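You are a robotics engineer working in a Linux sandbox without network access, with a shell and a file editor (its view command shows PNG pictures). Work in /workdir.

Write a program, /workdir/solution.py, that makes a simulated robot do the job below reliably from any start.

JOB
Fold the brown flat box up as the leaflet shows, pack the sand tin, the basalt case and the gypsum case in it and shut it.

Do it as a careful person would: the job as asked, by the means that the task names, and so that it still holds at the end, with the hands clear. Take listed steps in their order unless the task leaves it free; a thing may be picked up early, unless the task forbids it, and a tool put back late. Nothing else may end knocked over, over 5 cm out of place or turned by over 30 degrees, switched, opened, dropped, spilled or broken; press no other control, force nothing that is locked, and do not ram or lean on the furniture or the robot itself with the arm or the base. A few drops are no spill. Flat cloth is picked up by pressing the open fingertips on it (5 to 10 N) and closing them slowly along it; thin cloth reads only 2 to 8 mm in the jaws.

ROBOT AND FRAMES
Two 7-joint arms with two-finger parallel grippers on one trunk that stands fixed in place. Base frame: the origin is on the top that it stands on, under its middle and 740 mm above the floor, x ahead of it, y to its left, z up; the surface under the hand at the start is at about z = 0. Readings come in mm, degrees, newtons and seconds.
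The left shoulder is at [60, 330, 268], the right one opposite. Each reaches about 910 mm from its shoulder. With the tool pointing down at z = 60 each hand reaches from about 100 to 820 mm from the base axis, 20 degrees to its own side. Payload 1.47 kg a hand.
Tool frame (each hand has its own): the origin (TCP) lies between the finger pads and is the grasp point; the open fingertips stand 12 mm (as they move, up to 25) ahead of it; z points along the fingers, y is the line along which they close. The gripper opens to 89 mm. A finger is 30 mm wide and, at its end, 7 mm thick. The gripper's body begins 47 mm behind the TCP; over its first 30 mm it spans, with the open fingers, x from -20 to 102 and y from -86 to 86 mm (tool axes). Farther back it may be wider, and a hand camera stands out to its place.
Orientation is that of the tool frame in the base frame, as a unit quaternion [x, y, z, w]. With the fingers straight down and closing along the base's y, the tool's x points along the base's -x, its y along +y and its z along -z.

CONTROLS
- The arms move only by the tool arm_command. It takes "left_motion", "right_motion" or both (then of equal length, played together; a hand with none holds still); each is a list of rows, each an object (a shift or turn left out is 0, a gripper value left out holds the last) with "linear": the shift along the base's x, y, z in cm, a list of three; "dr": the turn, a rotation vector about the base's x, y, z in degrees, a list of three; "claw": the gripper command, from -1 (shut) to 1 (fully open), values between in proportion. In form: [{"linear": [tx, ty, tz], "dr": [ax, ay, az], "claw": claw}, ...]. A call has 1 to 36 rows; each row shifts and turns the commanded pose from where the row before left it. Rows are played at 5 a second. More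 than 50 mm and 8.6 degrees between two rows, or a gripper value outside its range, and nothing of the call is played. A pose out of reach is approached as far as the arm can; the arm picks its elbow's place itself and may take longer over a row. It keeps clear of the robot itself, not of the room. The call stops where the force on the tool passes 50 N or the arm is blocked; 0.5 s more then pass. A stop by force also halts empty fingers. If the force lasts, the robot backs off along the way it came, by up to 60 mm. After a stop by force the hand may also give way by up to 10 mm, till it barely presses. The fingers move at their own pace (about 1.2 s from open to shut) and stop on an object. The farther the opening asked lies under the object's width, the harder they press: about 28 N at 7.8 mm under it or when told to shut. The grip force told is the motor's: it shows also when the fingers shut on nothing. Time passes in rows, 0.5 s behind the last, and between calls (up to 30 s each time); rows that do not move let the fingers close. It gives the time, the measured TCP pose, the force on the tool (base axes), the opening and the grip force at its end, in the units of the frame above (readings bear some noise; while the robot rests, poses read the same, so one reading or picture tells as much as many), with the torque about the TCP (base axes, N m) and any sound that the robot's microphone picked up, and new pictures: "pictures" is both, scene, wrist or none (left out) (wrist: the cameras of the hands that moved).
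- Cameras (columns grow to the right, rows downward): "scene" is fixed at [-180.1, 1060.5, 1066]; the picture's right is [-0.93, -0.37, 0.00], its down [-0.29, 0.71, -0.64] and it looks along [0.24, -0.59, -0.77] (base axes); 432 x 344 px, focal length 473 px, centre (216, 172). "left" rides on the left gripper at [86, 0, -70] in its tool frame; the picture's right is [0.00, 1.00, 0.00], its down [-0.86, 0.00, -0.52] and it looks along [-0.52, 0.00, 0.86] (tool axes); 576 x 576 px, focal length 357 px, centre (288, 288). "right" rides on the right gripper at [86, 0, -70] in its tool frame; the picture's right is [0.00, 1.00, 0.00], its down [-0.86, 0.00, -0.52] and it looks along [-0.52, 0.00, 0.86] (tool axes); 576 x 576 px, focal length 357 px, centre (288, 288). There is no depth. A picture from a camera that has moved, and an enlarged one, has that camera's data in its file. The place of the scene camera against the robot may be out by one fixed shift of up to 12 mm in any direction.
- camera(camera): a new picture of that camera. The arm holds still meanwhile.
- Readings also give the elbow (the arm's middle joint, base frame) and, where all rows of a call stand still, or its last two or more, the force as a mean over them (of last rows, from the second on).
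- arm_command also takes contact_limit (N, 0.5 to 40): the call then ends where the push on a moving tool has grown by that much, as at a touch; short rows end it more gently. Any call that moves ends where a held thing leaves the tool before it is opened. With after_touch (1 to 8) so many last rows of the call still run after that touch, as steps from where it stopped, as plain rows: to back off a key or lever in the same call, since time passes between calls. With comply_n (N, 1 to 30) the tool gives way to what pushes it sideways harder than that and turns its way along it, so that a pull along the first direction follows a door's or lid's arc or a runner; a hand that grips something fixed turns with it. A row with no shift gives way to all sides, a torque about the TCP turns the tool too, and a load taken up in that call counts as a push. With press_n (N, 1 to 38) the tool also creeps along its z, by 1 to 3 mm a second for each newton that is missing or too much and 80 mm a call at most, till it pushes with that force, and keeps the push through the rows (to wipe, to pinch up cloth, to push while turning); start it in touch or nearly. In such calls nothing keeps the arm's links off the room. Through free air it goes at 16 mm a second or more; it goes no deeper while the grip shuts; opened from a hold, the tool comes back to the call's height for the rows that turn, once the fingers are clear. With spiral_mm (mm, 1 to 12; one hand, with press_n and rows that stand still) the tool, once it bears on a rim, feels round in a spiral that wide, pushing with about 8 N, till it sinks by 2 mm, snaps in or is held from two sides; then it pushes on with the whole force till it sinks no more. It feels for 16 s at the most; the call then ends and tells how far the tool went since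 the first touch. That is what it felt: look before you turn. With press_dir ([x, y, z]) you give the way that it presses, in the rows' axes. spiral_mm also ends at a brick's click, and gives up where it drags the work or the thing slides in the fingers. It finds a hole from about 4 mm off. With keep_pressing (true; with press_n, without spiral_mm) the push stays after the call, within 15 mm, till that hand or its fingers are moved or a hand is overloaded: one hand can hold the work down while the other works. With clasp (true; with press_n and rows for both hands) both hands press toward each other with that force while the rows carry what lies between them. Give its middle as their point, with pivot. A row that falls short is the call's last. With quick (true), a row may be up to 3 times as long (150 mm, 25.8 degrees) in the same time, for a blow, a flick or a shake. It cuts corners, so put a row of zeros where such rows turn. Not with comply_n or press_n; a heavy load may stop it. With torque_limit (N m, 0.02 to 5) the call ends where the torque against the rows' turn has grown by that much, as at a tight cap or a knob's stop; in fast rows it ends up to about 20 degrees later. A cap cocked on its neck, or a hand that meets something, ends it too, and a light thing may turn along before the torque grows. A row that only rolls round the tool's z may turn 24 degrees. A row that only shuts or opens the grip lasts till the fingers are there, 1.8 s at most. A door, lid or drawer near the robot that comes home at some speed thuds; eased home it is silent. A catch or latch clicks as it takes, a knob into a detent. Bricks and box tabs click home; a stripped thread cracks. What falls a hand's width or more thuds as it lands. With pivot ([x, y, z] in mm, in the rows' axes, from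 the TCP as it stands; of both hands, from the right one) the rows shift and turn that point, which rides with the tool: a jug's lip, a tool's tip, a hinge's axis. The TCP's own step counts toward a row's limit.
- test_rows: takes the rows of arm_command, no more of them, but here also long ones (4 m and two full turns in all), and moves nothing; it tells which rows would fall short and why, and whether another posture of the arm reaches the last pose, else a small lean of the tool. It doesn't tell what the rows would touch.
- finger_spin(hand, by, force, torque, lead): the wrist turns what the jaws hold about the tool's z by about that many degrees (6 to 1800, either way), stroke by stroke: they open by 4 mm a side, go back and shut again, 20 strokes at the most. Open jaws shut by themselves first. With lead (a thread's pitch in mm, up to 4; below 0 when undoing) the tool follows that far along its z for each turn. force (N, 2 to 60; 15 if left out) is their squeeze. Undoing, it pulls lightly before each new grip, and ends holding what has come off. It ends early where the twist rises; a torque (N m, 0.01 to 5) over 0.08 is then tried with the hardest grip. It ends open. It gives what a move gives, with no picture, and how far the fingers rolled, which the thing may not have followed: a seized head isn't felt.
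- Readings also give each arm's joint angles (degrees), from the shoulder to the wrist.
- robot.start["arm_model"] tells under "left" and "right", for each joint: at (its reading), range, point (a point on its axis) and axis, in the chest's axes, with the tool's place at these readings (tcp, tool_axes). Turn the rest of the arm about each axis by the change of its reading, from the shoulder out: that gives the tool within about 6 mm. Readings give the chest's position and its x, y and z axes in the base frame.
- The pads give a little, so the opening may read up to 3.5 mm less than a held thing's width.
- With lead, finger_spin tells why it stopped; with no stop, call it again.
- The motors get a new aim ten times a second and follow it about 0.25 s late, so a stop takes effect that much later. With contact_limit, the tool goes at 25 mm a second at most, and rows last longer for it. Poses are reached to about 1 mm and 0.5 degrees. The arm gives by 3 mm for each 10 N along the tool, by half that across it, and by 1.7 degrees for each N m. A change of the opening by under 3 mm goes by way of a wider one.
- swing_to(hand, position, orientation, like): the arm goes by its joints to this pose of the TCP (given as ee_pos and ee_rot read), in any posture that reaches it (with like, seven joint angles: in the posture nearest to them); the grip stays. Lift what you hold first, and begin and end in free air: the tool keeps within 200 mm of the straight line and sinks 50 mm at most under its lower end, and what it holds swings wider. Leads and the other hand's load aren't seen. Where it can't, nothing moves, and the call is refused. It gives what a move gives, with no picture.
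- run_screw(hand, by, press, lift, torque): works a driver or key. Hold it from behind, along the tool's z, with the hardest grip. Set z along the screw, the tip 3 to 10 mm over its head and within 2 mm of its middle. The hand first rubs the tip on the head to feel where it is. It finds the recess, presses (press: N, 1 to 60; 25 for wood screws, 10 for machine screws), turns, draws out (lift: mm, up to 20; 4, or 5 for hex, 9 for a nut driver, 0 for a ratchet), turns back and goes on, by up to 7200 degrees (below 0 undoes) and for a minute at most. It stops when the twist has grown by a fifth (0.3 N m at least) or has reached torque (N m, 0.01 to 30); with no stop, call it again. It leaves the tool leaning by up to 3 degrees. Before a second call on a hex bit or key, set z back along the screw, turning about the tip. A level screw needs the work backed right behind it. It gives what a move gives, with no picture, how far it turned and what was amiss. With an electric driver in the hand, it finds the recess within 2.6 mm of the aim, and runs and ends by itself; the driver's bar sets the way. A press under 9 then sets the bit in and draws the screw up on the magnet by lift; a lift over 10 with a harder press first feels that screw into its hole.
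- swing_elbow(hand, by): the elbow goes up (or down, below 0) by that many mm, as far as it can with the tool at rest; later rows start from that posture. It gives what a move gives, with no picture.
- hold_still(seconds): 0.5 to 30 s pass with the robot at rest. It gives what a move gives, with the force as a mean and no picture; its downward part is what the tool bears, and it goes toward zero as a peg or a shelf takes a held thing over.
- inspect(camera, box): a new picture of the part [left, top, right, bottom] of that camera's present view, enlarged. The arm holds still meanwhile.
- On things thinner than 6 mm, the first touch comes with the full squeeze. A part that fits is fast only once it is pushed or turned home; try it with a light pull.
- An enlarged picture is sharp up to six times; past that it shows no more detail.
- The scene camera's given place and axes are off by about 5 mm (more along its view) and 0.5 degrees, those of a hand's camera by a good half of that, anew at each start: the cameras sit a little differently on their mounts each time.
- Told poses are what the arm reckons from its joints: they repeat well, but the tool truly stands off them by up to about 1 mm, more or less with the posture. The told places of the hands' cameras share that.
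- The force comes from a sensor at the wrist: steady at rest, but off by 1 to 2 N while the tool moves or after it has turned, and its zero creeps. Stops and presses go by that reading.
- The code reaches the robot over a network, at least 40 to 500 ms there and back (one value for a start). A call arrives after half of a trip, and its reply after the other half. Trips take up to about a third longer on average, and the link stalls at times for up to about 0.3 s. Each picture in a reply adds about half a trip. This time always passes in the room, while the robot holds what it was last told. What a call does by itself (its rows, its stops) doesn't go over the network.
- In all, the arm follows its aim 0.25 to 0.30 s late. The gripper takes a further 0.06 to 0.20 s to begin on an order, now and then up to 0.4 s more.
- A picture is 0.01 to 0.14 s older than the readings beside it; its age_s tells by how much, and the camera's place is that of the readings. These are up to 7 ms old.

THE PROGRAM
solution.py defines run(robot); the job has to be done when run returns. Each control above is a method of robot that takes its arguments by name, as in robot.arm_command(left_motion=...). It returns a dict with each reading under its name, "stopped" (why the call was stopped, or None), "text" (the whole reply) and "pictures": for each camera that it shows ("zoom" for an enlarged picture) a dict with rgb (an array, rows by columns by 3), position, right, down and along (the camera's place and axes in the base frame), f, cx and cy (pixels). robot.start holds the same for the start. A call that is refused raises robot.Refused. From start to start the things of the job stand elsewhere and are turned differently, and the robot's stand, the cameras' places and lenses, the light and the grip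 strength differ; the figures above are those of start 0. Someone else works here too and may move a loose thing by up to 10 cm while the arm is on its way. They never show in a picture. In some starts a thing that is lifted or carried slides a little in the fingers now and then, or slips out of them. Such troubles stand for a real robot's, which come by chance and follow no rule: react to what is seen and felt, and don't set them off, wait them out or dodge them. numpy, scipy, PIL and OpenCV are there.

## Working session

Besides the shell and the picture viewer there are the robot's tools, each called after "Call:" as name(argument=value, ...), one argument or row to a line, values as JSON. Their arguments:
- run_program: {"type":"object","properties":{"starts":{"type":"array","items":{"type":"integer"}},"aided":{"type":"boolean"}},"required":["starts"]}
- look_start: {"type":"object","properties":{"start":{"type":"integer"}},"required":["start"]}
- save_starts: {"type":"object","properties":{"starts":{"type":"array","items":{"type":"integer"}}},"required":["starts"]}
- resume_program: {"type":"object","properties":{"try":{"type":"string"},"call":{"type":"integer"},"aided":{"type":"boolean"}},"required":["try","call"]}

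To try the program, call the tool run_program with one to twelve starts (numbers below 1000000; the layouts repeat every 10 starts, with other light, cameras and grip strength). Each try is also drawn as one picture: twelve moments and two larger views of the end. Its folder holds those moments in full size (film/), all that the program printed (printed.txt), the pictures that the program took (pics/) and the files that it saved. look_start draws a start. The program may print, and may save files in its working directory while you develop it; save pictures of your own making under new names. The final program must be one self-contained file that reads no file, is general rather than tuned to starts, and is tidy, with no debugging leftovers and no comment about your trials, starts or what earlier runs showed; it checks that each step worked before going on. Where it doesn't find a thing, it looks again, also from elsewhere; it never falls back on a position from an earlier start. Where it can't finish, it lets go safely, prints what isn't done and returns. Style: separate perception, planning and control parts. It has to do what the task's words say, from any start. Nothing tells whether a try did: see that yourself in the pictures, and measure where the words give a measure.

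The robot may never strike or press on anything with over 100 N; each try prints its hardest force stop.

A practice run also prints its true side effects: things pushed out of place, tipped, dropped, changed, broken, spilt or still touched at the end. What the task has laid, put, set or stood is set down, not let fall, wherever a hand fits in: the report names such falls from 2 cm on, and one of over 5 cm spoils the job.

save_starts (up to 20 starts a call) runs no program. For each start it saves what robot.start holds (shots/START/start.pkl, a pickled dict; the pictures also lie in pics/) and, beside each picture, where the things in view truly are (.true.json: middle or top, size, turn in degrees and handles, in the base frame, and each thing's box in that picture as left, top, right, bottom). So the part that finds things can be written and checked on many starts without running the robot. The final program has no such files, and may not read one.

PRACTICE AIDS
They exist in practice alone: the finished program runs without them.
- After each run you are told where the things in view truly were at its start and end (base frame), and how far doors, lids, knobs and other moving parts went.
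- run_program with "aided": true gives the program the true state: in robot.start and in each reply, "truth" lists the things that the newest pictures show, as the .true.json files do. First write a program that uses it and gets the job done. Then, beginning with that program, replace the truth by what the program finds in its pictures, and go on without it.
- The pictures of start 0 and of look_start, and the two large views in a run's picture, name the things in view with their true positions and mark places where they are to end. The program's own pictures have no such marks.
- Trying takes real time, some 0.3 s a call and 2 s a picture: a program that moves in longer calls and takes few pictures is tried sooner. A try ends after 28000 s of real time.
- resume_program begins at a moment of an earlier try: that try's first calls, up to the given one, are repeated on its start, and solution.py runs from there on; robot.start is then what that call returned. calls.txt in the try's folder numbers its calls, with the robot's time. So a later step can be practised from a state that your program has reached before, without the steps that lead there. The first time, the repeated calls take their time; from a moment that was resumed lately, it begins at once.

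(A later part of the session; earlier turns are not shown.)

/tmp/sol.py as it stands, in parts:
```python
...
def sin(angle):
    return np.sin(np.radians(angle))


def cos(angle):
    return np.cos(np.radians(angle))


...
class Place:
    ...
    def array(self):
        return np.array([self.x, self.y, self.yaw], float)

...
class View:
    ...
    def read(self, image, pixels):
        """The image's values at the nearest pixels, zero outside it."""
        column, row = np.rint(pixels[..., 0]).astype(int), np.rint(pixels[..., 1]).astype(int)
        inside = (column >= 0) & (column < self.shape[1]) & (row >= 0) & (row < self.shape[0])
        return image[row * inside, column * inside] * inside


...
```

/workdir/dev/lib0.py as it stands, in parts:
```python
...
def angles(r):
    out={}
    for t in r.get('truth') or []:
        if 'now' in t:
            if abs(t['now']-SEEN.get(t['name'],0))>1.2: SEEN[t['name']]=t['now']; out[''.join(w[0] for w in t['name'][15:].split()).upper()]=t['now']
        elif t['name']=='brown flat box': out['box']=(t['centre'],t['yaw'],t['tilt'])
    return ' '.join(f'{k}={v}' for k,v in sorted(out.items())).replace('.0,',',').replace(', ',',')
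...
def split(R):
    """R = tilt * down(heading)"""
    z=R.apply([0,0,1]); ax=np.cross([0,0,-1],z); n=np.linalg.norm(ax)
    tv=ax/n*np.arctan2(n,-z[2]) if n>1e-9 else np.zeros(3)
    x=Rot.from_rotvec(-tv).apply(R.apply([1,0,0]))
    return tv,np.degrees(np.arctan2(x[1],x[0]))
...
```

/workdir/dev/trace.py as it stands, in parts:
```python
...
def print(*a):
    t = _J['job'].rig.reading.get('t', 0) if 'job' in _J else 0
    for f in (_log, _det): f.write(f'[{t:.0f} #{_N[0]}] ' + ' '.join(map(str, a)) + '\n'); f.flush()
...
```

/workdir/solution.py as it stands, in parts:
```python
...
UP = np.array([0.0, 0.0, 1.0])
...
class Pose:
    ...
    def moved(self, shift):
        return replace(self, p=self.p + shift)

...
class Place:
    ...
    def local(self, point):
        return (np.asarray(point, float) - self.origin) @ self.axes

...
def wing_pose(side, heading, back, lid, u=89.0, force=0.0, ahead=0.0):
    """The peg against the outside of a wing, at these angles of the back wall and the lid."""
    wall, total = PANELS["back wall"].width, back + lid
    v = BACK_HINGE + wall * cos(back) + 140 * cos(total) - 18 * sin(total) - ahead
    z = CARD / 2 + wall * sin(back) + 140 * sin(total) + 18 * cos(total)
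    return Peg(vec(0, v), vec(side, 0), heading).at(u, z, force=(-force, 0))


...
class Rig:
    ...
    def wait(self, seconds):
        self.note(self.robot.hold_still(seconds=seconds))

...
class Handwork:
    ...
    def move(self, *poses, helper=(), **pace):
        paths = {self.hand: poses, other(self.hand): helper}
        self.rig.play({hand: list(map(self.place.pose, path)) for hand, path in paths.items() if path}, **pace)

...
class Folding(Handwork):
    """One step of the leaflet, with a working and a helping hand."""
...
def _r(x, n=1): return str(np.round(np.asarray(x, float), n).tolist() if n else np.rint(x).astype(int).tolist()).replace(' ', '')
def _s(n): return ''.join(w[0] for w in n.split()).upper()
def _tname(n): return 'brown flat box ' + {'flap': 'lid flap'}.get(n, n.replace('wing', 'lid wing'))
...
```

```bash
cd /workdir && cat src/40_steps.py
```

```text
# ======================================================================
# Planning: the steps of the leaflet, and the ways two hands can stand for each
# ======================================================================
# Poses in this part are in the box frame.

HOVER = 105.0          # height of the TCP at which the fingertips are clear of the walls
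CREASE_MOMENT = 250.0  # N mm with which a long crease resists
BACK_HINGE, FRONT_MIDDLE = 96.5, -93.0
GUIDE_LEAN = 15.0      # of the peg down which the lid's flap slides into the box
LID_UPRIGHT = tuple({"back wall": back, "lid": lid} for back, lid in ((65, 15), (90, 0), (90, 18), (90, 35)))
# As the peg bends the inner wall over: its v and z, and its push along them.
OVER_FRONT_WALL = ((-95, 85, (3, -1)), (-84, 79, (2, -2)), (-77, 73, (2, -3)), (-70, 64, (0, -3)), (-66, 56, (0, -3)))
# As the peg pushes the lid up: the lid's angle, the peg's lean and how far it reaches under the lid.
UNDER_LID = ((5, 3, 15), (12, 8, 22), (18, 12, 26), (25, 15, 28), (35, 15, 30), (45, 15, 32), (55, 15, 35),
             (65, 12, 38), (78, 6, 40), (90, 0, 40))


@dataclass(frozen=True, eq=False)
class Peg:
    """The shut fingers as a peg that works at one crease; poses give its leading bottom edge."""
    hinge: np.ndarray
    out: np.ndarray
    heading: float

    def shifted(self, outward=0.0, upward=0.0):
        return replace(self, hinge=self.hinge + outward * self.out + upward * UP)

    def at(self, radius, z, lean=4.0, force=(0.0, 0.0)):
        axes = leaning(down(self.heading), self.out, lean)
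        trailing = FINGER_HALF_WIDTH * axes[:, 0] * np.sign(axes[:, 0] @ self.out)
        pose = tip_at(self.hinge + radius * self.out + z * UP + trailing, axes)
        return pose.pushing(force[0] * self.out + force[1] * UP)

    def on_panel(self, radius, angle, lean=4.0, overlap=0.0, inward=0.0, around=0.0):
        """Against the outside of the panel when it is folded by the angle, reaching past that spot by the overlap."""
        c, s = cos(angle), sin(angle)
        return self.at(radius * c + CARD / 2 * s - overlap * sin(lean),
                       radius * s + CARD / 2 * (1 - c) - overlap * cos(lean),
                       lean, (-inward * c - around * s, -inward * s + around * c))


def peg_for(name, along, flipped=False):
    """A peg at this panel's crease, so far along it; unless flipped, the camera is on the outside."""
    out = vec(*PANELS[name].out)
    return Peg(vec(*PANELS[name].hinge) + along * vec(abs(out[1]), abs(out[0])), out, bearing(out) + 180 * flipped)


def ear_pose(name, heading, angle, z=20.0):
    """The peg against the outside of an ear that is folded by the angle."""
    ear = PANELS[name]
    side, end = np.sign(ear.hinge[0]), ear.out[1]
    along, outside = vec(-side * sin(angle), end * cos(angle)), vec(side * cos(angle), end * sin(angle))
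    return tip_at(vec(*ear.hinge, z) + 33 * along + 17 * outside, down(heading))


def jaw_pose(heading, v, z, gap=0.0, force=(0.0, 0.0)):
    """At the middle of the front wall, with the tip of the inner finger's pad at v and z."""
    return tip_at(vec(0, v - gap / 2, z), down(heading), gap).pushing(vec(0, *force))


def flap_pose(u, heading, angle, height, gap):
    """Astride the standing flap, with the whole lid raised by the angle about the back wall's crease."""
    raised, upright = turn(vec(angle, 0)), turn(vec(-0.4 * angle, 0))
    flap = vec(0, PANELS["flap"].hinge[1] - BACK_HINGE) + upright @ vec(0, 0, height + 25)
    return Pose(vec(u, BACK_HINGE, CARD / 2) + raised @ flap, raised @ upright @ down(heading), gap)


def lid_peg(u, heading=90.0):
    """A peg at the lid's crease when the back wall stands."""
    return Peg(vec(u, BACK_HINGE, PANELS["back wall"].width), vec(0, 1), heading)


def wing_pose(side, heading, back, lid, u=89.0, force=0.0, ahead=0.0):
    """The peg against the outside of a wing, at these angles of the back wall and the lid."""
    wall, total = PANELS["back wall"].width, back + lid
    v = BACK_HINGE + wall * cos(back) + 140 * cos(total) - 18 * sin(total) - ahead
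    z = CARD / 2 + wall * sin(back) + 140 * sin(total) + 18 * cos(total)
    return Peg(vec(0, v), vec(side, 0), heading).at(u, z, force=(-force, 0))


@dataclass(frozen=True, eq=False)
class Stance:
    """One hand's part in a step: its telling poses, from the one where it hovers on."""
    poses: list
    cost: float = 0.0
    detail: object = None


@dataclass(frozen=True, eq=False)
class Step:
    name: str
    kind: str
    panel: str
    result: dict      # the crease angles that it leaves
    outcomes: list    # the angles that it may leave when it goes wrong
    pairs: list       # stances of the working and the helping hand, and a cost
    passing: tuple = ()   # angles that it passes through and that need room


def hover_then(*poses):
    return [poses[0].at_height(HOVER), *poses]


def holding_stances(spots):
    return [Stance(hover_then(tip_at(vec(u, v, CARD), down(heading))), detail=vec(u, v))
            for u, v in spots for heading in range(0, 360, 45)]


def wall_grips(spots, headings):
    return [Stance(hover_then(Pose(vec(u, v, 43), down(heading), 32)), 0.02 * min(abs(u), abs(v)))
            for u, v in spots for heading in headings]


def raising_pairs(name, alongs, holding_spots, farthest):
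    """One hand raises a flat panel, the other holds the blank down in line with it."""
    width, helpers, pairs = PANELS[name].width, holding_stances(holding_spots), []
    for along, flipped in itertools.product(alongs, (False, True)):
        peg = peg_for(name, along, flipped)
        worker = Stance(hover_then(peg.at(width + 7, 0, 1), *(peg.on_panel(width - 11, angle) for angle in (90, farthest))),
                        0.04 * abs(along - np.mean(alongs)), peg)
        for helper in helpers:
            aside = norm(np.cross(peg.out, helper.detail - peg.hinge))
            if aside <= 45:
                pairs.append((worker, helper, 0.002 * aside ** 2))
    return pairs


def sweep_of(name, angles):
    return [{name: float(angle)} for angle in angles]


def side_step(side, sign):
    name = f"{side} side"
    ears = {f"{side} front ear": -13.0, f"{side} back ear": -13.0}
    spots = grid([-sign * 35, -sign * 58], range(-60, 61, 30))
    return Step(f"raise the {name}", "raise_side", name, {name: 88.0, **ears},
                sweep_of(name, range(0, 80, 4)) + [{name: float(angle), **ears} for angle in range(60, 112, 2)],
                raising_pairs(name, (-65, -35, 0, 35, 65), spots, 150))


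def ear_step(side, end):
    name = f"{side} {end} ear"
    toward = PANELS[name].out[1]
    pegs = [peg_for(f"{side} side", 68 * toward, flipped) for flipped in (False, True)]
    workers = [Stance(hover_then(*(ear_pose(name, peg.heading, angle) for angle in (-42, 50, 170)), peg.at(22, 38, 0)),
                      detail=peg) for peg in pegs]
    helpers = holding_stances(grid([-50, 0, 50], [0, -60, -125] if toward > 0 else [0, 60, 130]))
    return Step(f"fold the {name} in", "fold_ear", name, {name: 89.0}, sweep_of(name, (-13, 0)),
                [(worker, helper, 0.04 * norm(helper.detail - vec(*PANELS[name].hinge)))
                 for worker in workers for helper in helpers])


def squaring_step(side, sign):
    name = f"{side} side"
    pegs = [peg_for(name, along, flipped) for along in (-60, 0, 60) for flipped in (False, True)]
    workers = [Stance(hover_then(peg.at(22, 38, 0), peg.at(-5, 38, 0)), detail=peg) for peg in pegs]
    helpers = holding_stances(grid([0, -sign * 50], [-55, 0, 55]))
    return Step(f"set the {name} upright", "square_side", name, {name: 89.0}, sweep_of(name, range(60, 100, 2)),
                [(worker, helper, 0.04 * abs(helper.detail[1] - worker.detail.hinge[1]))
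                 for worker in workers for helper in helpers])


def front_step():
    peg = peg_for("front wall", 0)
    raising = [peg.at(106, 0, 1)] + [peg.on_panel(97, angle, overlap=10) for angle in (35, 65, 90)]
    workers = [Stance(hover_then(*raising, *(jaw_pose(turned, -64, 56) for turned in np.linspace(-90, heading, 4)),
                                 jaw_pose(heading, -63, 40, 46), jaw_pose(heading, -70, 6, 30)), detail=heading)
               for heading in (0, -180)]
    helpers = holding_stances(grid([-30, 0, 30], [66]))
    kinks = ((0, 0), (5, 15), (15, 28), (35, 30), (56, 40), (65, 60), (85, 95))
    return Step("roll the front wall over and lock it", "roll_front", "front wall",
                {"front wall": 90.0, "wall top": 85.0, "inner wall": 95.0},
                [{"front wall": wall, "wall top": top, "inner wall": inner}
                 for wall in range(0, 81, 5) for top, inner in kinks],
                [(worker, helper, 0.05 * abs(helper.detail[0])) for worker in workers for helper in helpers])


def wing_step(side, sign):
    name = f"{side} wing"
    return Step(f"raise the {name}", "raise_wing", name, {name: 64.0}, sweep_of(name, range(0, 100, 4)),
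                raising_pairs(name, (215, 250, 285), grid([-sign * 35, -sign * 58], range(190, 300, 30)), 118))


def flap_step():
    return Step("raise the lid's flap", "raise_flap", "flap", {"flap": 89.0}, sweep_of("flap", range(0, 120, 4)),
                raising_pairs("flap", (-40, 0, 40), grid([-40, 0, 40], [170, 195]), 150))


def back_step():
    workers = []
    for u, heading in itertools.product((-30, 0, 30), (0, 180)):
        peg = peg_for("back wall", u)
        workers.append(Stance(hover_then(
            peg.at(248, 5, 3), *hover_then(flap_pose(u, heading, 0, 14, 30)), flap_pose(u, heading, 42, 14, 0),
            *(peg.on_panel(230, *knot) for knot in UNDER_LID[3:]), lid_peg(u).on_panel(150, 125, 0)),
            0.03 * abs(u), (u, heading)))
    helpers = wall_grips([(u, FRONT_MIDDLE) for u in (-60, 0, 60)], (0, 180))
    return Step("raise the back wall and the lid", "raise_back", "back wall", {"back wall": 41.0, "lid": 16.0},
                [{"back wall": back, "lid": lid} for back, lid in grid(range(0, 70, 5), range(0, 31, 6))],
                [(worker, helper, 0) for worker in workers for helper in helpers], LID_UPRIGHT)


def lid_outcomes():
    tucked = {"back wall": 90.0, "left wing": 87.0, "right wing": 87.0}
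    return ([{**tucked, "lid": float(lid)} for lid in range(30, 93, 2)]
            + [{"back wall": back, "lid": lid, "left wing": 64.0, "right wing": 64.0}
               for back, lid in grid(range(30, 91, 6), range(10, 71, 6))])


def tuck_step():
    def stances(side):
        return [Stance([wing_pose(side, heading, 41, 16, 120).moved(70 * UP), wing_pose(side, heading, 41, 16, 120)]
                       + [wing_pose(side, heading, *angles) for angles in np.linspace((41, 16), (90, 25), 5)]
                       + [wing_pose(side, heading, 90, lid) for lid in (41, 57, 73)]
                       + [wing_pose(side, heading, 90, 73, 104).moved(z * UP) for z in (0, 50)],
                       3 * (side * cos(heading) < 0), heading) for heading in (0, 180)]
    return Step("lower the lid with its wings inside", "tuck_wings", "lid",
                {"back wall": 84.0, "lid": 66.0, "left wing": 87.0, "right wing": 87.0}, lid_outcomes(),
                [(worker, helper, 0) for worker in stances(1) for helper in stances(-1)], LID_UPRIGHT)


def shut_step():
    pegs = [(lid_peg(u), radius) for u in (-45, 0, 45) for radius in (90, 115)]
    workers = [Stance([peg.on_panel(radius, 165, 0).moved(55 * UP), peg.on_panel(radius, 170, 0)],
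                      0.04 * abs(peg.hinge[0]) + 0.05 * (115 - radius), (peg, radius)) for peg, radius in pegs]
    guides = [Peg(vec(u, 0), vec(0, -1), -90) for u in (-60, -30, 0, 30, 60)]
    helpers = [Stance([guide.at(radius, z, GUIDE_LEAN) for radius, z in ((120, 100), (80, 61), (115, 63))],
                      0.03 * abs(guide.hinge[0]), guide) for guide in guides]
    return Step("shut the lid with its flap inside", "press_shut", "lid", {"back wall": 90.0, "lid": 90.0},
                lid_outcomes(), [(worker, helper, 0) for worker in workers for helper in helpers])


SIDES = (("left", -1), ("right", 1))
# The stages follow the leaflet; within a stage the order is free.
STAGES = (
    [side_step(*side) for side in SIDES],
    [ear_step(side, end) for side, _ in SIDES for end in ("front", "back")],
    [squaring_step(*side) for side in SIDES],
    [front_step()],
    [wing_step(*side) for side in SIDES] + [flap_step()],
    [back_step()],
    [tuck_step()],
    [shut_step()],
)
WALL_GRIPS = {"front wall": wall_grips([(u, FRONT_MIDDLE) for u in (-50, 0, 50)], (0, 180)),
              **{f"{side} side": wall_grips([(sign * 92, v) for v in (-65, -30, 0, 30, 65)], (90, -90))
                 for side, sign in SIDES}}


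def walls_to_grip(angles):
    """The stances in which a hand can take the box by a wall."""
    standing = [f"{side} side" for side, _ in SIDES if 75 < angles[f"{side} side"] < 105]
    return [grip for wall in standing + ["front wall"] * bool(front_locked(angles)) for grip in WALL_GRIPS[wall]]


def is_done(step, angles):
    angle = angles[step.panel]
    if step.kind == "raise_side":
        ears = max(angles[name] for name, panel in PANELS.items() if panel.parent == step.panel)
        return angle > (60 if ears > 45 else 84)
    return {"fold_ear": angle > 80, "square_side": not 60 < angle < 85 or front_locked(angles),
            "roll_front": front_locked(angles), "raise_wing": angle > 52, "raise_flap": angle > 78,
            "raise_back": angle + angles["lid"] > 42, "tuck_wings": wings_tucked(angles),
            "press_shut": wings_tucked(angles) and angle + angles["back wall"] > 173.5}[step.kind]


def steps_left(angles):
    return tuple(step for stage in STAGES for step in stage if not is_done(step, angles))
```

```bash
cd /workdir && python3 - <<'E'
import glob,json,re,numpy as np
for d in sorted(glob.glob('runs/05[4-9]_start*')):
    try: L=open(d+'/log.txt').read().split('\n'); S=[json.loads(l) for l in open(d+'/state.jsonl')]
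    except Exception: continue
    for l in L:
        m=re.match(r'\[\d+ #(\d+)\] FOLD lower',l)
        if m:
            c=int(m.group(1)); b=[s for s in S if s['call']<=c]; a=[s for s in S if s['call']>c]
            if not a or not b: continue
            b,a=b[-1],a[0]; y=np.radians(b['place'][2]); R=np.array([[np.cos(y),np.sin(y)],[-np.sin(y),np.cos(y)]])
            dd=R@(np.array(a['place'][:2])-b['place'][:2])
            f=lambda s:' '.join(f"{s['angles'][k]:.0f}" for k in ('back wall','lid','left wing','right wing'))
            print(d[5:].replace('_start',' '),f(b),'->',f(a),'drift',np.round(dd),round(a['place'][2]-b['place'][2]))
E
grep -n "slot" src/20_box.py src/45_planner.py | cut -c1-220; grep -n "SAMPLES = " -A6 src/20_box.py; grep -n "PANELS = " -A22 src/20_box.py
```

```text
054 124 42 14 64 64 -> 85 67 87 87 drift [-3. 12.] 1
054 126 41 16 64 65 -> 84 67 87 87 drift [-5. 12.] 2
054 128 40 17 63 64 -> 85 66 87 87 drift [-3.  9.] 3
054 129 40 17 62 63 -> 86 68 87 87 drift [-6.  9.] 4
055 130 41 16 67 63 -> 85 67 87 87 drift [-3. 10.] 2
055 131 40 17 63 65 -> 84 65 87 87 drift [2. 5.] 3
055 132 39 18 64 64 -> 40 16 66 63 drift [22. -5.] 3
055 132 40 16 66 62 -> 37 19 66 62 drift [28. -5.] 5
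055 132 39 16 67 61 -> 40 17 67 62 drift [23. -6.] 4
055 132 40 17 65 64 -> 37 19 65 62 drift [24. -4.] 3
055 132 38 18 64 64 -> 40 17 65 64 drift [32. 20.] 14
055 133 42 15 63 67 -> 85 66 87 87 drift [1. 8.] 3
055 134 41 16 67 64 -> 86 70 87 87 drift [-3. 11.] 4
055 139 40 17 64 65 -> 87 70 87 87 drift [-1.  6.] 3
057 140 41 16 67 62 -> 85 66 87 87 drift [2. 7.] -1
057 141 41 16 64 67 -> 84 67 87 87 drift [ 3. 15.] 3
057 142 39 18 64 63 -> 87 70 87 87 drift [-6. 12.] 5
057 143 41 16 63 68 -> 84 67 87 87 drift [ 2. 16.] 1
057 144 40 17 65 64 -> 85 67 87 87 drift [-1.  6.] 1
057 145 40 17 64 62 -> 86 64 87 87 drift [-0.  2.] 1
057 146 41 16 64 62 -> 86 71 87 87 drift [-4. 10.] 3
057 147 41 16 64 65 -> 85 66 87 87 drift [-2. 11.] 0
057 148 41 16 64 62 -> 85 67 87 87 drift [-5. 10.] 3
057 149 40 17 63 65 -> 86 66 87 87 drift [-3. 12.] 2
059 150 41 16 68 64 -> 44 28 70 64 drift [ 19. -46.] 6
059 150 44 28 70 64 -> 85 67 87 87 drift [-9. 17.] 0
059 151 41 16 64 66 -> 36 15 64 66 drift [ 11. -36.] 0
059 151 37 15 64 66 -> 40 37 64 65 drift [64. 32.] -21
059 151 42 35 65 65 -> 84 67 87 87 drift [ 3. 17.] 0
059 154 41 16 66 63 -> 38 27 65 63 drift [ -6. -37.] -1
059 154 38 26 66 63 -> 85 66 87 87 drift [ 1. 18.] -2
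059 155 39 18 66 65 -> 40 18 66 65 drift [16.  1.] -2
059 155 40 18 66 65 -> 87 70 87 87 drift [-4. 11.] 2
src/20_box.py:132:    slot: tuple           # where it goes in the box
src/45_planner.py:309:def free_slots(box, sample, others):
src/45_planner.py:311:    slots = np.vstack([vec(*sample.slot), grid([-40, 0, 40], [-38, 0, 38], [0])])
src/45_planner.py:312:    taken = (abs(box.place.local(others)[:, None, :2] - slots[:, :2]) < (39, 42)).all(2).any(0)
src/45_planner.py:313:    return np.reshape([(*box.place.point(slot)[:2], box.place.yaw + yaw, 0.3 * norm(slot - slots[0]))
src/45_planner.py:314:                       for slot in slots[~taken] for yaw in range(0, 360, sample.symmetry)], (-1, 4))
89:EDGE_SAMPLES = {name: along_outline(outline, 7) for name, outline in OUTLINES.items()}
90-SURFACE = {name: covering(outline) for name, outline in OUTLINES.items()}
91-
92-
93-def front_locked(angles):
94-    return angles["front wall"] > 82 and angles["inner wall"] > 80
95-
--
139:SAMPLES = {
140-    "sand tin": Sample((-15, 20), TIN_RIM, tuple((a, 53) for a in range(0, 360, 30)), 15, (0, -36)),
141-    "basalt case": Sample((200, 245), CASE_CORNERS, CASE_GRIPS, 180, (40, 38)),
142-    "gypsum case": Sample((105, 170), CASE_CORNERS, CASE_GRIPS, 180, (-40, 38)),
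143-}
144-
145-
51:PANELS = blank()
52-FLAT = dict.fromkeys(PANELS, 0.0)
53-OUTLINES = {name: np.array([(u, v, CARD / 2) for u, v in panel.outline]) for name, panel in PANELS.items()}
54-
55-
56-def panel_frames(angles):
57-    """For each panel, the turn and shift that take it from the flat blank to these crease angles."""
58-    frames = {None: (np.eye(3), np.zeros(3))}
59-    for name, panel in PANELS.items():
60-        axes, shift = frames[panel.parent]
61-        hinge = vec(*panel.hinge, CARD / 2)
62-        folded = axes @ turn(vec(panel.out[1], -panel.out[0]) * angles[name])
63-        frames[name] = folded, shift + axes @ hinge - folded @ hinge
64-    return frames
65-
66-
67-def folded(points_by_panel, angles):
68-    frames = panel_frames(angles)
69-    return np.concatenate([points @ frames[name][0].T + frames[name][1] for name, points in points_by_panel.items()])
70-
71-
72-def along_outline(outline, spacing):
73-    """Points along a closed outline, clear of its corners, and the outline's direction at each."""
```

```bash
cd /workdir && for r in 055_start132 057_start142 057_start141 059_start151; do echo $r; n=$(grep -n "FOLD lower" runs/$r/detail.txt | head -1 | cut -d: -f1); sed -n "$n,$((n+7))p" runs/$r/detail.txt | sed 's/ q\[[^]]*\]//g' | cut -c1-200; done; sed -n '659,670p' runs/059_start151/detail.txt | cut -c1-220; sed -n '720,733p' runs/059_start151/calls.txt | cut -c1-200; ls runs/059_start151/pics | tail -60 | grep png | tr '\n' ' '; sed -n 1,50p src/20_box.py
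```

```text
055_start132
[1685 #667] FOLD lower the lid with its wings inside l [137,194] h 0 helper [-137,194] h 0
   1688 #668 l [134.8,195.6,158.2] F[1,0,-1] g0.0 | r [-134.7,196.7,157.8] F[0,0,0] g0.0
   1692 #669 l [98.8,196.4,157.6] F[7,1,-1] g0.0 | r [-100.4,197.2,156.4] F[-5,2,2] g0.0
[1692 #670]   NOTE arm_command left hand out of reach, approached as far as the arm can: row 20 (row 20: the arm would meet the robot's body; short by 5.0 mm and 0.0 degrees)
   1697 #670 l [97.3,107.9,185.3] F[5,0,0] g0.0 | r [-100.4,103.3,182.4] F[-5,0,0] g0.0
[1697 #670] Setback: the left hand falls short
   1700 #672 l [97.3,107.8,185.3] F[5,0,1] g0.0
   1702 #673 l [95.6,107.0,234.9] F[1,0,-1] g0.0
057_start142
[2001 #863] FOLD lower the lid with its wings inside l [137,194] h 0 helper [-137,194] h 0
   2004 #864 l [134.7,194.1,158.3] F[-1,7,0] g0.0 | r [-134.9,194.3,159.0] F[0,0,0] g0.0
   2008 #865 l [99.7,194.5,158.6] F[5,7,0] g0.0 | r [-100.6,193.9,157.5] F[-6,1,2] g0.0
   2015 #866 l [96.5,21.5,168.7] F[5,6,1] g0.0 | r [-101.9,22.1,166.6] F[-5,1,0] g0.0
   2023 #867 l [98.8,-47.4,72.5] F[3,7,0] g0.0 | r [-101.1,-48.8,72.0] F[-4,-1,1] g0.0
   2036 #869 l [113.4,-47.3,72.9] F[-1,6,0] g0.0 | r [-117.3,-48.1,72.6] F[0,0,0] g0.0
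   2037 #870 l [116.4,-47.7,122.6] F[-1,7,0] g0.0 | r [-120.8,-48.1,123.1] F[0,0,-1] g0.0
   2043 #871 swing r [205,-56,380]
057_start141
[1584 #638] FOLD lower the lid with its wings inside l [137,194] h 0 helper [-137,194] h 180
   1587 #639 l [134.9,194.4,159.5] F[0,0,0] g0.0 | r [-133.8,194.9,159.9] F[-1,-1,0] g0.0
   1590 #640 l [101.2,194.1,157.9] F[6,2,2] g0.0 | r [-98.5,194.8,160.2] F[-6,-1,0] g0.0
   1598 #641 l [101.8,21.8,166.4] F[4,1,1] g0.0 | r [-96.1,21.7,170.6] F[-6,-2,1] g0.0
   1606 #642 l [100.8,-50.1,73.4] F[3,-1,3] g0.0 | r [-98.0,-48.1,74.1] F[-3,0,-1] g0.0
   1619 #644 l [117.1,-47.9,72.7] F[0,0,0] g0.0 | r [-112.4,-47.5,73.7] F[-1,-1,0] g0.0
   1621 #645 l [120.9,-48.3,123.2] F[0,0,-1] g0.0 | r [-116.5,-47.1,123.9] F[-1,-1,0] g0.0
   1624 #646 swing l [230,81,380]
059_start151
[1534 #685] FOLD lower the lid with its wings inside l [137,194] h 0 helper [-137,194] h 180
   1536 #686 l [135.5,194.8,159.1] F[0,0,0] g0.0 | r [-135.2,194.7,159.8] F[0,-1,1] g0.0
   1540 #687 l [101.1,194.5,158.0] F[5,1,2] g0.0 | r [-98.6,194.7,159.2] F[-6,-1,1] g0.0
   1547 #688 l [102.3,22.3,166.4] F[5,0,1] g0.0 | r [-96.2,21.8,170.0] F[-7,-2,3] g0.0
   1549 #689 l [101.4,2.1,156.6] F[5,0,1] g0.0 | r [-99.0,3.0,159.4] F[-4,-1,2] g0.0
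[1549 #689] Setback: INJ 4+0.1
   1552 #691 l [101.4,1.8,156.4] F[5,0,1] g0.0
   1553 #692 l [99.7,1.3,204.5] F[3,0,-2] g0.0
[1604 #720] FOLD lower the lid with its wings inside r [137,194] h 0 helper [-137,194] h 180
   1606 #721 l [-135.1,208.1,150.1] F[-2,0,-1] g0.0 q[85,-51,1,166,-3,66,-93] | r [134.6,207.9,150.4] F[-2,-1,2] g0.0 q[50,16,4,104,2,61,53]
   1610 #722 l [-101.8,208.2,149.6] F[-7,0,-1] g0.0 q[81,-50,-4,165,-7,64,-98] | r [99.0,208.9,148.9] F[4,-1,2] g0.0 q[52,13,6,110,2,59,57]
   1618 #723 l [-102.6,20.2,169.0] F[-7,0,-1] g0.0 q[82,-8,0,132,-4,56,-94] | r [96.8,21.6,166.9] F[3,-1,2] g0.0 q[46,-15,-4,139,2,59,41]
   1626 #724 l [-100.6,-47.8,72.0] F[-6,0,-2] g0.0 q[82,13,2,124,-7,43,-91] | r [98.5,-48.5,71.7] F[3,-2,4] g0.0 q[42,-13,-9,154,1,42,32]
   1638 #726 l [-116.5,-48.6,72.4] F[-2,0,-1] g0.0 q[83,13,3,124,-7,43,-89] | r [114.5,-49.9,72.0] F[-2,-1,2] g0.0 q[41,-10,-10,151,1,42,31]
   1639 #727 l [-119.9,-48.8,122.4] F[-2,0,-1] g0.0 q[82,8,4,122,-6,51,-90] | r [117.4,-49.6,121.7] F[-2,-1,1] g0.0 q[40,-16,-9,147,0,52,32]
   1646 #728 swing l [300,167,326] q[34,-37,0,134,0,84,-34]
   1650 #729 swing l [227,32,380] q[62,-25,-1,116,0,89,121]
   1653 #730 swing r [228,-188,380] q[36,-48,2,130,1,98,128]
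   1655 #731 l [228.1,32.2,367.9] F[0,0,0] g88.8 q[62,-25,-1,116,0,89,121] | r [228.0,-187.5,367.9] F[-2,-1,1] g88.5 q[36,-48,2,130,2,98,128]
[1655 #733] look [292,-67,-20] agree 0.97 err [-0.4,0.5,-0.1] BW=40(43) L=37(33) F=90(91) RS=89(91) basa [340,-45,-20] true [354.0, -50.0, 13.0]
720 1604.4 s camera
721 1606.4 s arm_command
722 1609.9 s arm_command
723 1617.8 s arm_command
724 1625.6 s arm_command
725 1636.2 s hold_still
726 1638.1 s arm_command
727 1639.4 s arm_command
728 1645.9 s swing_to
729 1650.0 s swing_to
730 1652.7 s swing_to
731 1654.9 s arm_command
732 1655.0 s camera
733 1655.3 s camera
806_left.png 807_right.png 812_left.png 813_right.png 824_left.png 825_right.png 832_left.png 833_right.png 843_left.png 844_right.png 850_left.png 851_right.png 872_left.png 873_right.png 878_left.png 879_right.png 901_left.png 902_right.png 908_left.png 909_right.png 930_left.png 931_right.png 937_left.png 938_right.png 960_left.png 961_right.png 967_left.png 968_right.png 988_left.png 989_right.png # ======================================================================
# Models: the box and the samples
# ======================================================================
# Box frame: the origin lies under the middle of the bottom, v points to the lid, u across.

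CARD = 3.0
WALL_HEIGHT = 51.0
TABS = 2   # of the inner wall; each clicks as it goes home


@dataclass(frozen=True)
class Panel:
    parent: str
    hinge: tuple      # a point (u, v) of the crease on the flat blank
    out: tuple        # the way from the crease to the free edge
    width: float      # from the crease to the free edge
    outline: tuple


def both_sides(*half):
    return half + tuple((-u, v) for u, v in reversed(half))


def blank():
    """The panels of the blank, each after the one that it hangs on."""
    panels = {
        "bottom": Panel(None, (0, 0), (0, 1), 0, both_sides((91.5, -96.4), (91.5, 96.5))),
        "front wall": Panel("bottom", (0, -96.4), (0, -1), 47.6, both_sides((92, -96.4), (92, -144))),
        "wall top": Panel("front wall", (0, -144), (0, -1), 7, both_sides((88, -144), (87.7, -151))),
        "inner wall": Panel("wall top", (0, -151), (0, -1), 44, both_sides(
            (87.7, -151), (85.2, -195), (67, -195), (66, -198), (34, -198), (33, -195))),
        "back wall": Panel("bottom", (0, 96.5), (0, 1), 48.5, both_sides((91.5, 96.5), (91.5, 145))),
        "lid": Panel("back wall", (0, 145), (0, 1), 183.5, both_sides((87.5, 145), (87.5, 328.5))),
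        "flap": Panel("lid", (0, 328.5), (0, 1), 39, both_sides((82.5, 328.5), (71.2, 367.5))),
    }
    for side, s in (("left", -1), ("right", 1)):
        def outline(*points):
            return tuple((s * u, v) for u, v in points)
        panels[f"{side} side"] = Panel("bottom", (s * 91.5, 0), (s, 0), 48, outline(
            (91.5, -94), (138.5, -94), (138.5, 95), (91.5, 95)))
        panels[f"{side} front ear"] = Panel(f"{side} side", (s * 91.5, -92.5), (0, -1), 59.5, outline(
            (94, -92.5), (136.3, -92.5), (136.3, -132), (126.2, -152), (94, -152)))
        panels[f"{side} back ear"] = Panel(f"{side} side", (s * 91.5, 94), (0, 1), 55, outline(
            (94, 94), (136.4, 94), (136.4, 129), (126.7, 149), (94, 149)))
        panels[f"{side} wing"] = Panel("lid", (s * 87.5, 0), (s, 0), 38.8, outline(
            (87.5, 151.3), (94.5, 153), (102.2, 157.5), (110, 166), (118, 178), (126.3, 194),
            (126.3, 307), (87.5, 322)))
    return panels
```

```bash
cd /workdir && ls runs/059_start151/pics | grep png | tail -50 | head -24 | tr '\n' ' '; ls runs/059_start151/film; grep -c camera runs/059_start151/calls.txt; grep camera runs/059_start151/calls.txt | tail -50 | head -24 | awk '{printf $1" "}'
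```

```text
697_left.png 708_left.png 709_right.png 716_left.png 717_right.png 724_left.png 734_left.png 735_right.png 741_left.png 742_right.png 755_left.png 756_right.png 761_left.png 771_left.png 772_right.png 777_left.png 778_right.png 790_left.png 791_right.png 797_left.png 806_left.png 807_right.png 812_left.png 813_right.png 00_0s.png
01_48s.png
02_131s.png
03_205s.png
04_300s.png
05_490s.png
06_679s.png
07_982s.png
08_1152s.png
09_1421s.png
10_1665s.png
11_1986s.png
163
641 652 653 660 661 667 677 678 684 685 698 699 704 713 714 719 720 732 733 738 747 748 753 754 
```

```bash
cd /workdir && python3 - <<'E'
from PIL import Image
n=['771_left','772_right','777_left','778_right','790_left','791_right']
S=Image.new('RGB',(1200,800))
for i,k in enumerate(n): S.paste(Image.open(f'runs/059_start151/pics/{k}.png').resize((400,400)),((i//2)*400,(i%2)*400))
S.save('pics/m.png')
E
```

```text
(no output)
```

View /workdir/pics/m.png

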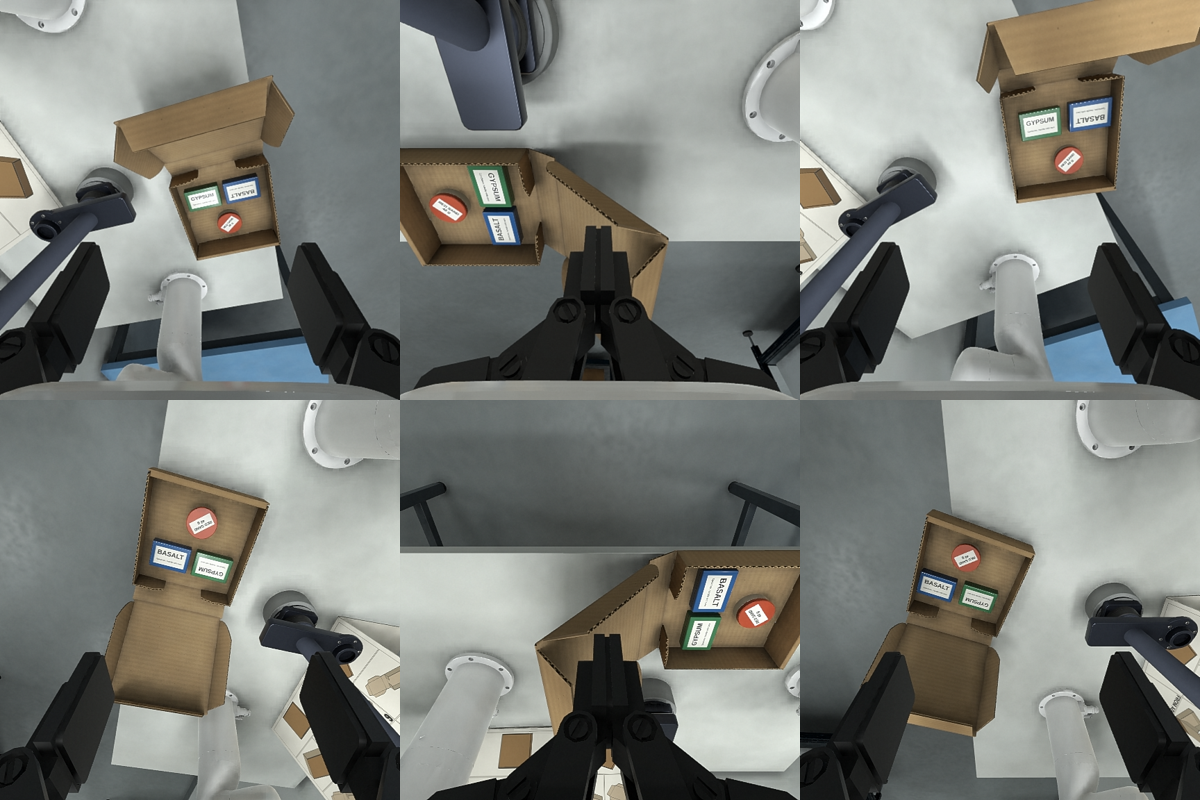

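```bash
cd /workdir && cat dev/build.py && cat > dev/x4.py <<'E'
def _snap(w,tag):
    w.rig.robot.camera(camera='scene')
    b=_T['brown flat box']
    print(tag,_r(w.place.local(np.array(b['centre']))),b.get('yaw'),b.get('tilt'),{_s(n):_T[_tname(n)]['now'] for n in ('back wall','lid','left wing','right wing','left side','right side','left back ear','right back ear')},{_s(n):_r(w.place.local(np.array(_T[_tname(n)]['centre'])),0) for n in ('left side','right side','front wall','back wall')})
def _tuck(self):
    def both(knots, step, rise=0):
        paths = [[wing_pose(side, stance.detail, *knot).moved(rise * UP) for knot in knots]
                 for side, stance in ((1, self.worker), (-1, self.helper))]
        self.move(*paths[0], helper=paths[1], step=step); _snap(self,_r(knots[-1],0))
    start = self.angles["back wall"], self.angles["lid"]
    both([(*start, 120)], 15)
    both([(*start, 89, 4), (*start, 89, 12)], 3)
    K=[(*angles, 89, 12) for angles in np.linspace(start, (90, max(25, start[1])), 6)]
    both(K[:3], 6); both(K[3:5],6); both(K[5:],6)
    for lid in np.linspace(max(25, start[1]) + 7, 73, 6): both([(90, lid, 89, 12, 5)], 4)
    self.rig.wait(10)
    both([(90, 73, 100, 0, 5)], 3)
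    both([(90, 73, 104, 0, 5)], 20, rise=50)
Folding.tuck_wings=_tuck
E
python3 dev/build.py 059_start151 714 -n 2 -x dev/x4.py; tail -5 solution.py | cut -c1-200
```

```text
"""build.py [final] | [run call] [-n actions] [-x extra.py]"""
import sys,glob,json
a=sys.argv[1:]; s=''.join(open(f).read() for f in sorted(glob.glob('/workdir/src/*.py')))
if a[:1]!=['final']:
    s+=open('/workdir/dev/trace.py').read()
    if a and not a[0].startswith('-'):
        st=[x for x in map(json.loads,open(f'/workdir/runs/{a[0]}/state.jsonl')) if x['call']<=int(a[1])][-1]; st['at']=int(a[1])
        s+=f'_STATE = {st!r}\n'
    if '-n' in a: s+=f"Job.MOST_ACTIONS = {a[a.index('-n')+1]}\n"
    if '-x' in a: s+=open(a[a.index('-x')+1]).read()
compile(s,'solution.py','exec'); open('/workdir/solution.py','w').write(s)
    for lid in np.linspace(max(25, start[1]) + 7, 73, 6): both([(90, lid, 89, 12, 5)], 4)
    self.rig.wait(10)
    both([(90, 73, 100, 0, 5)], 3)
    both([(90, 73, 104, 0, 5)], 20, rise=50)
Folding.tuck_wings=_tuck
```

Call:
resume_program(
  try="059_start151",
  call=714,
  aided=true,
)

```text
start 151: the program ran to its end; ended at 1680 s after 49 calls; force stops 0; side effects: none; picture: runs/060_start151/film.png
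truly, at the start (base frame, mm): brown flat box middle [97.0, 167.0, 2.0], turned 4.0 degrees; sand tin middle [22.0, -116.0, 10.0], turned -17.0 degrees; brown flat box inside top [97.0, 169.0, 3.0], turned 4.0 degrees; basalt case middle [232.0, -152.0, 10.0], turned 60.0 degrees; gypsum case middle [121.0, -150.0, 10.0], turned 87.0 degrees; brown flat box right front ear middle [221.0, 53.0, 2.0], turned to -0.0 degrees (shut 90.0, open 0.0); brown flat box right back ear middle [204.0, 295.0, 2.0], turned to 0.0 degrees (shut 90.0, open 0.0); brown flat box right lid wing middle [185.0, 414.0, 2.0], turned to 0.0 degrees (shut 90.0, open 0.0); brown flat box right side middle [213.0, 176.0, 2.0], turned to 0.0 degrees (shut 90.0, open 0.0); brown flat box inner wall middle [110.0, -7.0, 2.0], turned to 0.0 degrees (shut 90.0, open 0.0); brown flat box wall top middle [108.0, 19.0, 2.0], turned to -0.0 degrees (shut 90.0, open 0.0); brown flat box front wall middle [106.0, 47.0, 2.0], turned to -0.0 degrees (shut 90.0, open 0.0)
truly, at the end (base frame, mm): brown flat box middle [275.0, -65.0, 2.0], turned -22.0 degrees; sand tin middle [278.0, -109.0, 13.0], turned 29.0 degrees; brown flat box inside top [275.0, -64.0, 3.0], turned -22.0 degrees; basalt case middle [338.0, -42.0, 13.0], turned 160.0 degrees; gypsum case middle [258.0, -16.0, 13.0], turned -23.0 degrees; brown flat box lid flap middle [264.0, -94.0, 168.0], turned to 90.8 degrees (shut 90.0, open 0.0); brown flat box lid middle [292.0, -22.0, 115.0], turned to 57.9 degrees (shut 90.0, open 0.0); brown flat box left lid wing middle [203.0, -4.0, 104.0], turned to 84.0 degrees (shut 90.0, open 0.0); brown flat box right lid wing middle [368.0, -70.0, 104.0], turned to 85.3 degrees (shut 90.0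, open 0.0); brown flat box wall top middle [240.0, -152.0, 50.0], turned to 81.4 degrees (shut 90.0, open 0.0); brown flat box left back ear middle [249.0, 46.0, 26.0], turned to 88.3 degrees (shut 90.0, open 0.0); brown flat box inner wall middle [242.0, -149.0, 27.0], turned to 97.7 degrees (shut 90.0, open 0.0); brown flat box front wall middle [239.0, -155.0, 26.0], turned to 89.5 degrees (shut 90.0, open 0.0); brown flat box left side middle [189.0, -31.0, 26.0], turned to 88.6 degrees (shut 90.0, open 0.0); brown flat box back wall middle [313.0, 30.0, 25.0], turned to 75.3 degrees (shut 90.0, open 0.0); brown flat box right back ear middle [370.0, -2.0, 26.0], turned to 88.5 degrees (shut 90.0, open 0.0)
truly, parts that move: brown flat box right front ear turns from 90 (shut) to 0 (open) degrees: -0 at the start, -31.9 to 168.4 on the way, 89.6 at the end; brown flat box right back ear turns from 90 (shut) to 0 (open) degrees: 0 at the start, -31.9 to 168.6 on the way, 88.5 at the end; brown flat box right lid wing turns from 90 (shut) to 0 (open) degrees: 0 at the start, -1.9 to 122 on the way, 85.3 at the end; brown flat box right side turns from 90 (shut) to 0 (open) degrees: 0 at the start, 0 to 147.6 on the way, 89.2 at the end; brown flat box inner wall turns from 90 (shut) to 0 (open) degrees: 0 at the start, 0 to 109.7 on the way, 97.7 at the end; brown flat box wall top turns from 90 (shut) to 0 (open) degrees: -0 at the start, -0 to 97 on the way, 81.4 at the end; brown flat box front wall turns from 90 (shut) to 0 (open) degrees: -0 at the start, -0.1 to 90.5 on the way, 89.5 at the end; brown flat box back wall turns from 90 (shut) to 0 (open) degrees: -0 at the start, -0.4 to 88.1 on the way, 75.3 at the end
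```

```bash
cd /workdir && cut -c1-330 runs/060_start151/log.txt | tr -d "'"; grep -E "#7(2|3|4)[0-9] l" runs/060_start151/detail.txt | sed 's/ q\[[^]]*\]//g' | cut -c1-120; python3 - <<'E'
from PIL import Image
import glob
n=sorted(glob.glob('runs/060_start151/pics/*scene.png'))[-12:]
S=Image.new('RGB',(4*360,3*287))
for i,k in enumerate(n): S.paste(Image.open(k).resize((360,287)),((i%4)*360,(i//4)*287))
S.save('pics/m.png')
E
```

```text
[1595 #718] look [228,-100,0] agree 0.99 err [1.3,-0.3,0.3] FW=90(90) WT=85(81) IW=95(98) BW=36(37) L=15(15) F=90(87) LS=89(90) LFE=89(89) LBE=89(89) LW=64(62) RS=90(90) RFE=89(90) RBE=89(89) RW=66(65)
[1610 #724] FOLD lower the lid with its wings inside r [137,194] h 0 helper [-137,194] h 180
[1613 #726] [36,15,120] [-1.3,0.3,2.0] 0.0 0 {BW: 37.0, L: 14.6, LW: 62.4, RW: 64.7, LS: 89.5, RS: 89.5, LBE: 87.7, RBE: 88.0} {LS: [-92,1,26], RS: [91,0,26], FW: [-2,-97,26], BW: [-1,116,16]}
[1616 #728] [36,15,89,12] [-1.3,0.3,2.0] 0.0 0 {BW: 35.6, L: 14.4, LW: 98.0, RW: 98.2, LS: 89.5, RS: 89.5, LBE: 87.7, RBE: 88.0} {LS: [-93,1,26], RS: [91,0,26], FW: [-2,-97,26], BW: [-2,116,16]}
[1620 #730] [58,19,89,12] [-2.3,-0.7,2.0] 0.0 0 {BW: 54.5, L: 20.4, LW: 99.7, RW: 99.3, LS: 89.5, RS: 89.5, LBE: 87.7, RBE: 88.0} {LS: [-93,-1,26], RS: [90,-1,26], FW: [-2,-97,26], BW: [-2,109,21]}
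[1624 #732] [79,23,89,12] [-2.3,-1.7,2.0] 0.0 0 {BW: 72.9, L: 27.7, LW: 98.3, RW: 99.0, LS: 89.5, RS: 89.5, LBE: 88.4, RBE: 88.4} {LS: [-93,-1,26], RS: [90,-1,26], FW: [-2,-97,26], BW: [-2,102,25]}
[1626 #734] [90,25,89,12] [-1.3,-1.7,2.0] 0.0 0 {BW: 83.3, L: 29.7, LW: 98.9, RW: 96.3, LS: 89.5, RS: 89.5, LBE: 89.1, RBE: 89.1} {LS: [-93,-1,26], RS: [90,-1,26], FW: [-2,-97,26], BW: [-2,98,26]}
[1628 #736] [90,32,89,12,5] [-1.3,-0.7,2.0] 0.0 0 {BW: 88.1, L: 31.4, LW: 97.9, RW: 95.3, LS: 89.5, RS: 89.5, LBE: 89.4, RBE: 89.4} {LS: [-93,0,26], RS: [91,-2,26], FW: [-2,-97,26], BW: [-1,96,26]}
[1630 #738] [90,40,89,12,5] [-1.3,-0.7,2.0] 0.0 0 {BW: 88.1, L: 38.4, LW: 96.4, RW: 94.7, LS: 89.5, RS: 89.5, LBE: 89.4, RBE: 89.4} {LS: [-92,0,26], RS: [91,-2,26], FW: [-2,-98,26], BW: [-1,96,26]}
[1632 #740] [90,48,89,12,5] [-0.3,0.3,2.0] -1.0 0 {BW: 88.1, L: 49.0, LW: 95.1, RW: 94.3, LS: 89.5, RS: 89.5, LBE: 89.2, RBE: 89.2} {LS: [-92,3,26], RS: [92,-1,26], FW: [-2,-97,26], BW: [-1,96,26]}
[1634 #742] [90,57,89,12,5] [0.7,1.3,2.0] -1.0 0 {BW: 88.1, L: 59.0, LW: 94.5, RW: 93.9, LS: 89.5, RS: 89.5, LBE: 89.0, RBE: 89.0} {LS: [-91,4,26], RS: [92,0,26], FW: [-2,-96,26], BW: [-1,96,26]}
[1636 #744] [90,65,89,12,5] [0.7,2.3,2.0] -1.0 0 {BW: 88.1, L: 62.1, LW: 94.4, RW: 92.8, LS: 89.8, RS: 89.6, LBE: 93.1, RBE: 93.1} {LS: [-90,6,26], RS: [93,0,26], FW: [-2,-95,26], BW: [-1,96,26]}
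[1638 #746] [90,73,89,12,5] [0.7,6.3,2.0] -2.0 0 {BW: 88.1, L: 65.4, LW: 95.9, RW: 92.0, LS: 90.3, RS: 89.9, LBE: 89.2, RBE: 89.1} {LS: [-90,11,26], RS: [93,2,26], FW: [-4,-91,26], BW: [-1,96,26]}
[1651 #749] [90,73,100,0,5] [0.7,7.3,2.0] -2.0 0 {BW: 88.1, L: 65.5, LW: 88.1, RW: 87.7, LS: 90.2, RS: 89.9, LBE: 89.2, RBE: 89.2} {LS: [-90,11,26], RS: [93,3,26], FW: [-3,-90,26], BW: [-1,96,26]}
[1653 #751] [90,73,104,0,5] [0.7,7.3,2.0] -2.0 0 {BW: 88.1, L: 65.5, LW: 88.1, RW: 87.7, LS: 90.2, RS: 89.9, LBE: 89.2, RBE: 89.2} {LS: [-90,11,26], RS: [93,3,26], FW: [-3,-90,26], BW: [-1,96,26]}
[1667 #757] look [275,-65,-21] agree 0.91 err [0.1,0.0,0.4] BW=76(75) L=58(58) F=90(91) LW=86(84) RW=87(85) sand [259,-98,-14] true [278.0, -109.0, 13.0] basa [324,-43,-21] true [338.0, -42.0, 13.0] gyps [250,-13,-21] true [258.0, -16.0, 13.0]
[1674 #758] Setback: the hands find no free way
[1680 #763] END [shut the lid with its flap inside] cpu 15
   1610 #722 l [91.7,93.3,230.1] F[-2,0,-1] g0.0 | r [362.6,94.4,229.6] F[-2,-1,2] g0.0
   1613 #725 l [-135.2,208.0,150.7] F[-2,0,-1] g0.0 | r [135.0,208.3,150.3] F[-2,-1,2] g0.0
   1616 #727 l [-101.3,208.3,150.0] F[-7,0,-1] g0.0 | r [99.3,209.8,148.8] F[3,-1,2] g0.0
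   1620 #729 l [-101.3,136.0,182.3] F[-7,-1,-2] g0.0 | r [97.8,137.7,180.5] F[3,0,2] g0.0
   1624 #731 l [-101.4,56.8,181.4] F[-6,-1,-1] g0.0 | r [97.7,58.3,179.3] F[2,0,2] g0.0
   1626 #733 l [-100.8,19.9,169.4] F[-6,-1,-1] g0.0 | r [98.9,21.0,166.2] F[2,0,2] g0.0
   1628 #735 l [-100.6,1.0,159.3] F[-7,-1,0] g0.0 | r [99.6,1.7,155.8] F[1,-1,3] g0.0
   1630 #737 l [-100.6,-14.7,146.6] F[-8,-1,1] g0.0 | r [99.8,-12.9,142.5] F[2,-1,2] g0.0
   1632 #739 l [-100.7,-26.9,130.4] F[-9,-1,1] g0.0 | r [100.3,-26.2,125.7] F[3,-1,2] g0.0
   1634 #741 l [-100.6,-37.5,113.3] F[-9,-2,0] g0.0 | r [100.4,-36.1,108.9] F[4,0,2] g0.0
   1636 #743 l [-99.8,-44.9,95.3] F[-8,-2,2] g0.0 | r [100.0,-44.0,90.5] F[3,0,4] g0.0
   1638 #745 l [-98.6,-49.2,74.2] F[-6,-1,0] g0.0 | r [99.1,-49.0,69.8] F[2,-1,2] g0.0
   1651 #748 l [-115.8,-49.0,72.7] F[-2,0,-1] g0.0 | r [115.4,-48.5,71.1] F[-2,-1,2] g0.0
```

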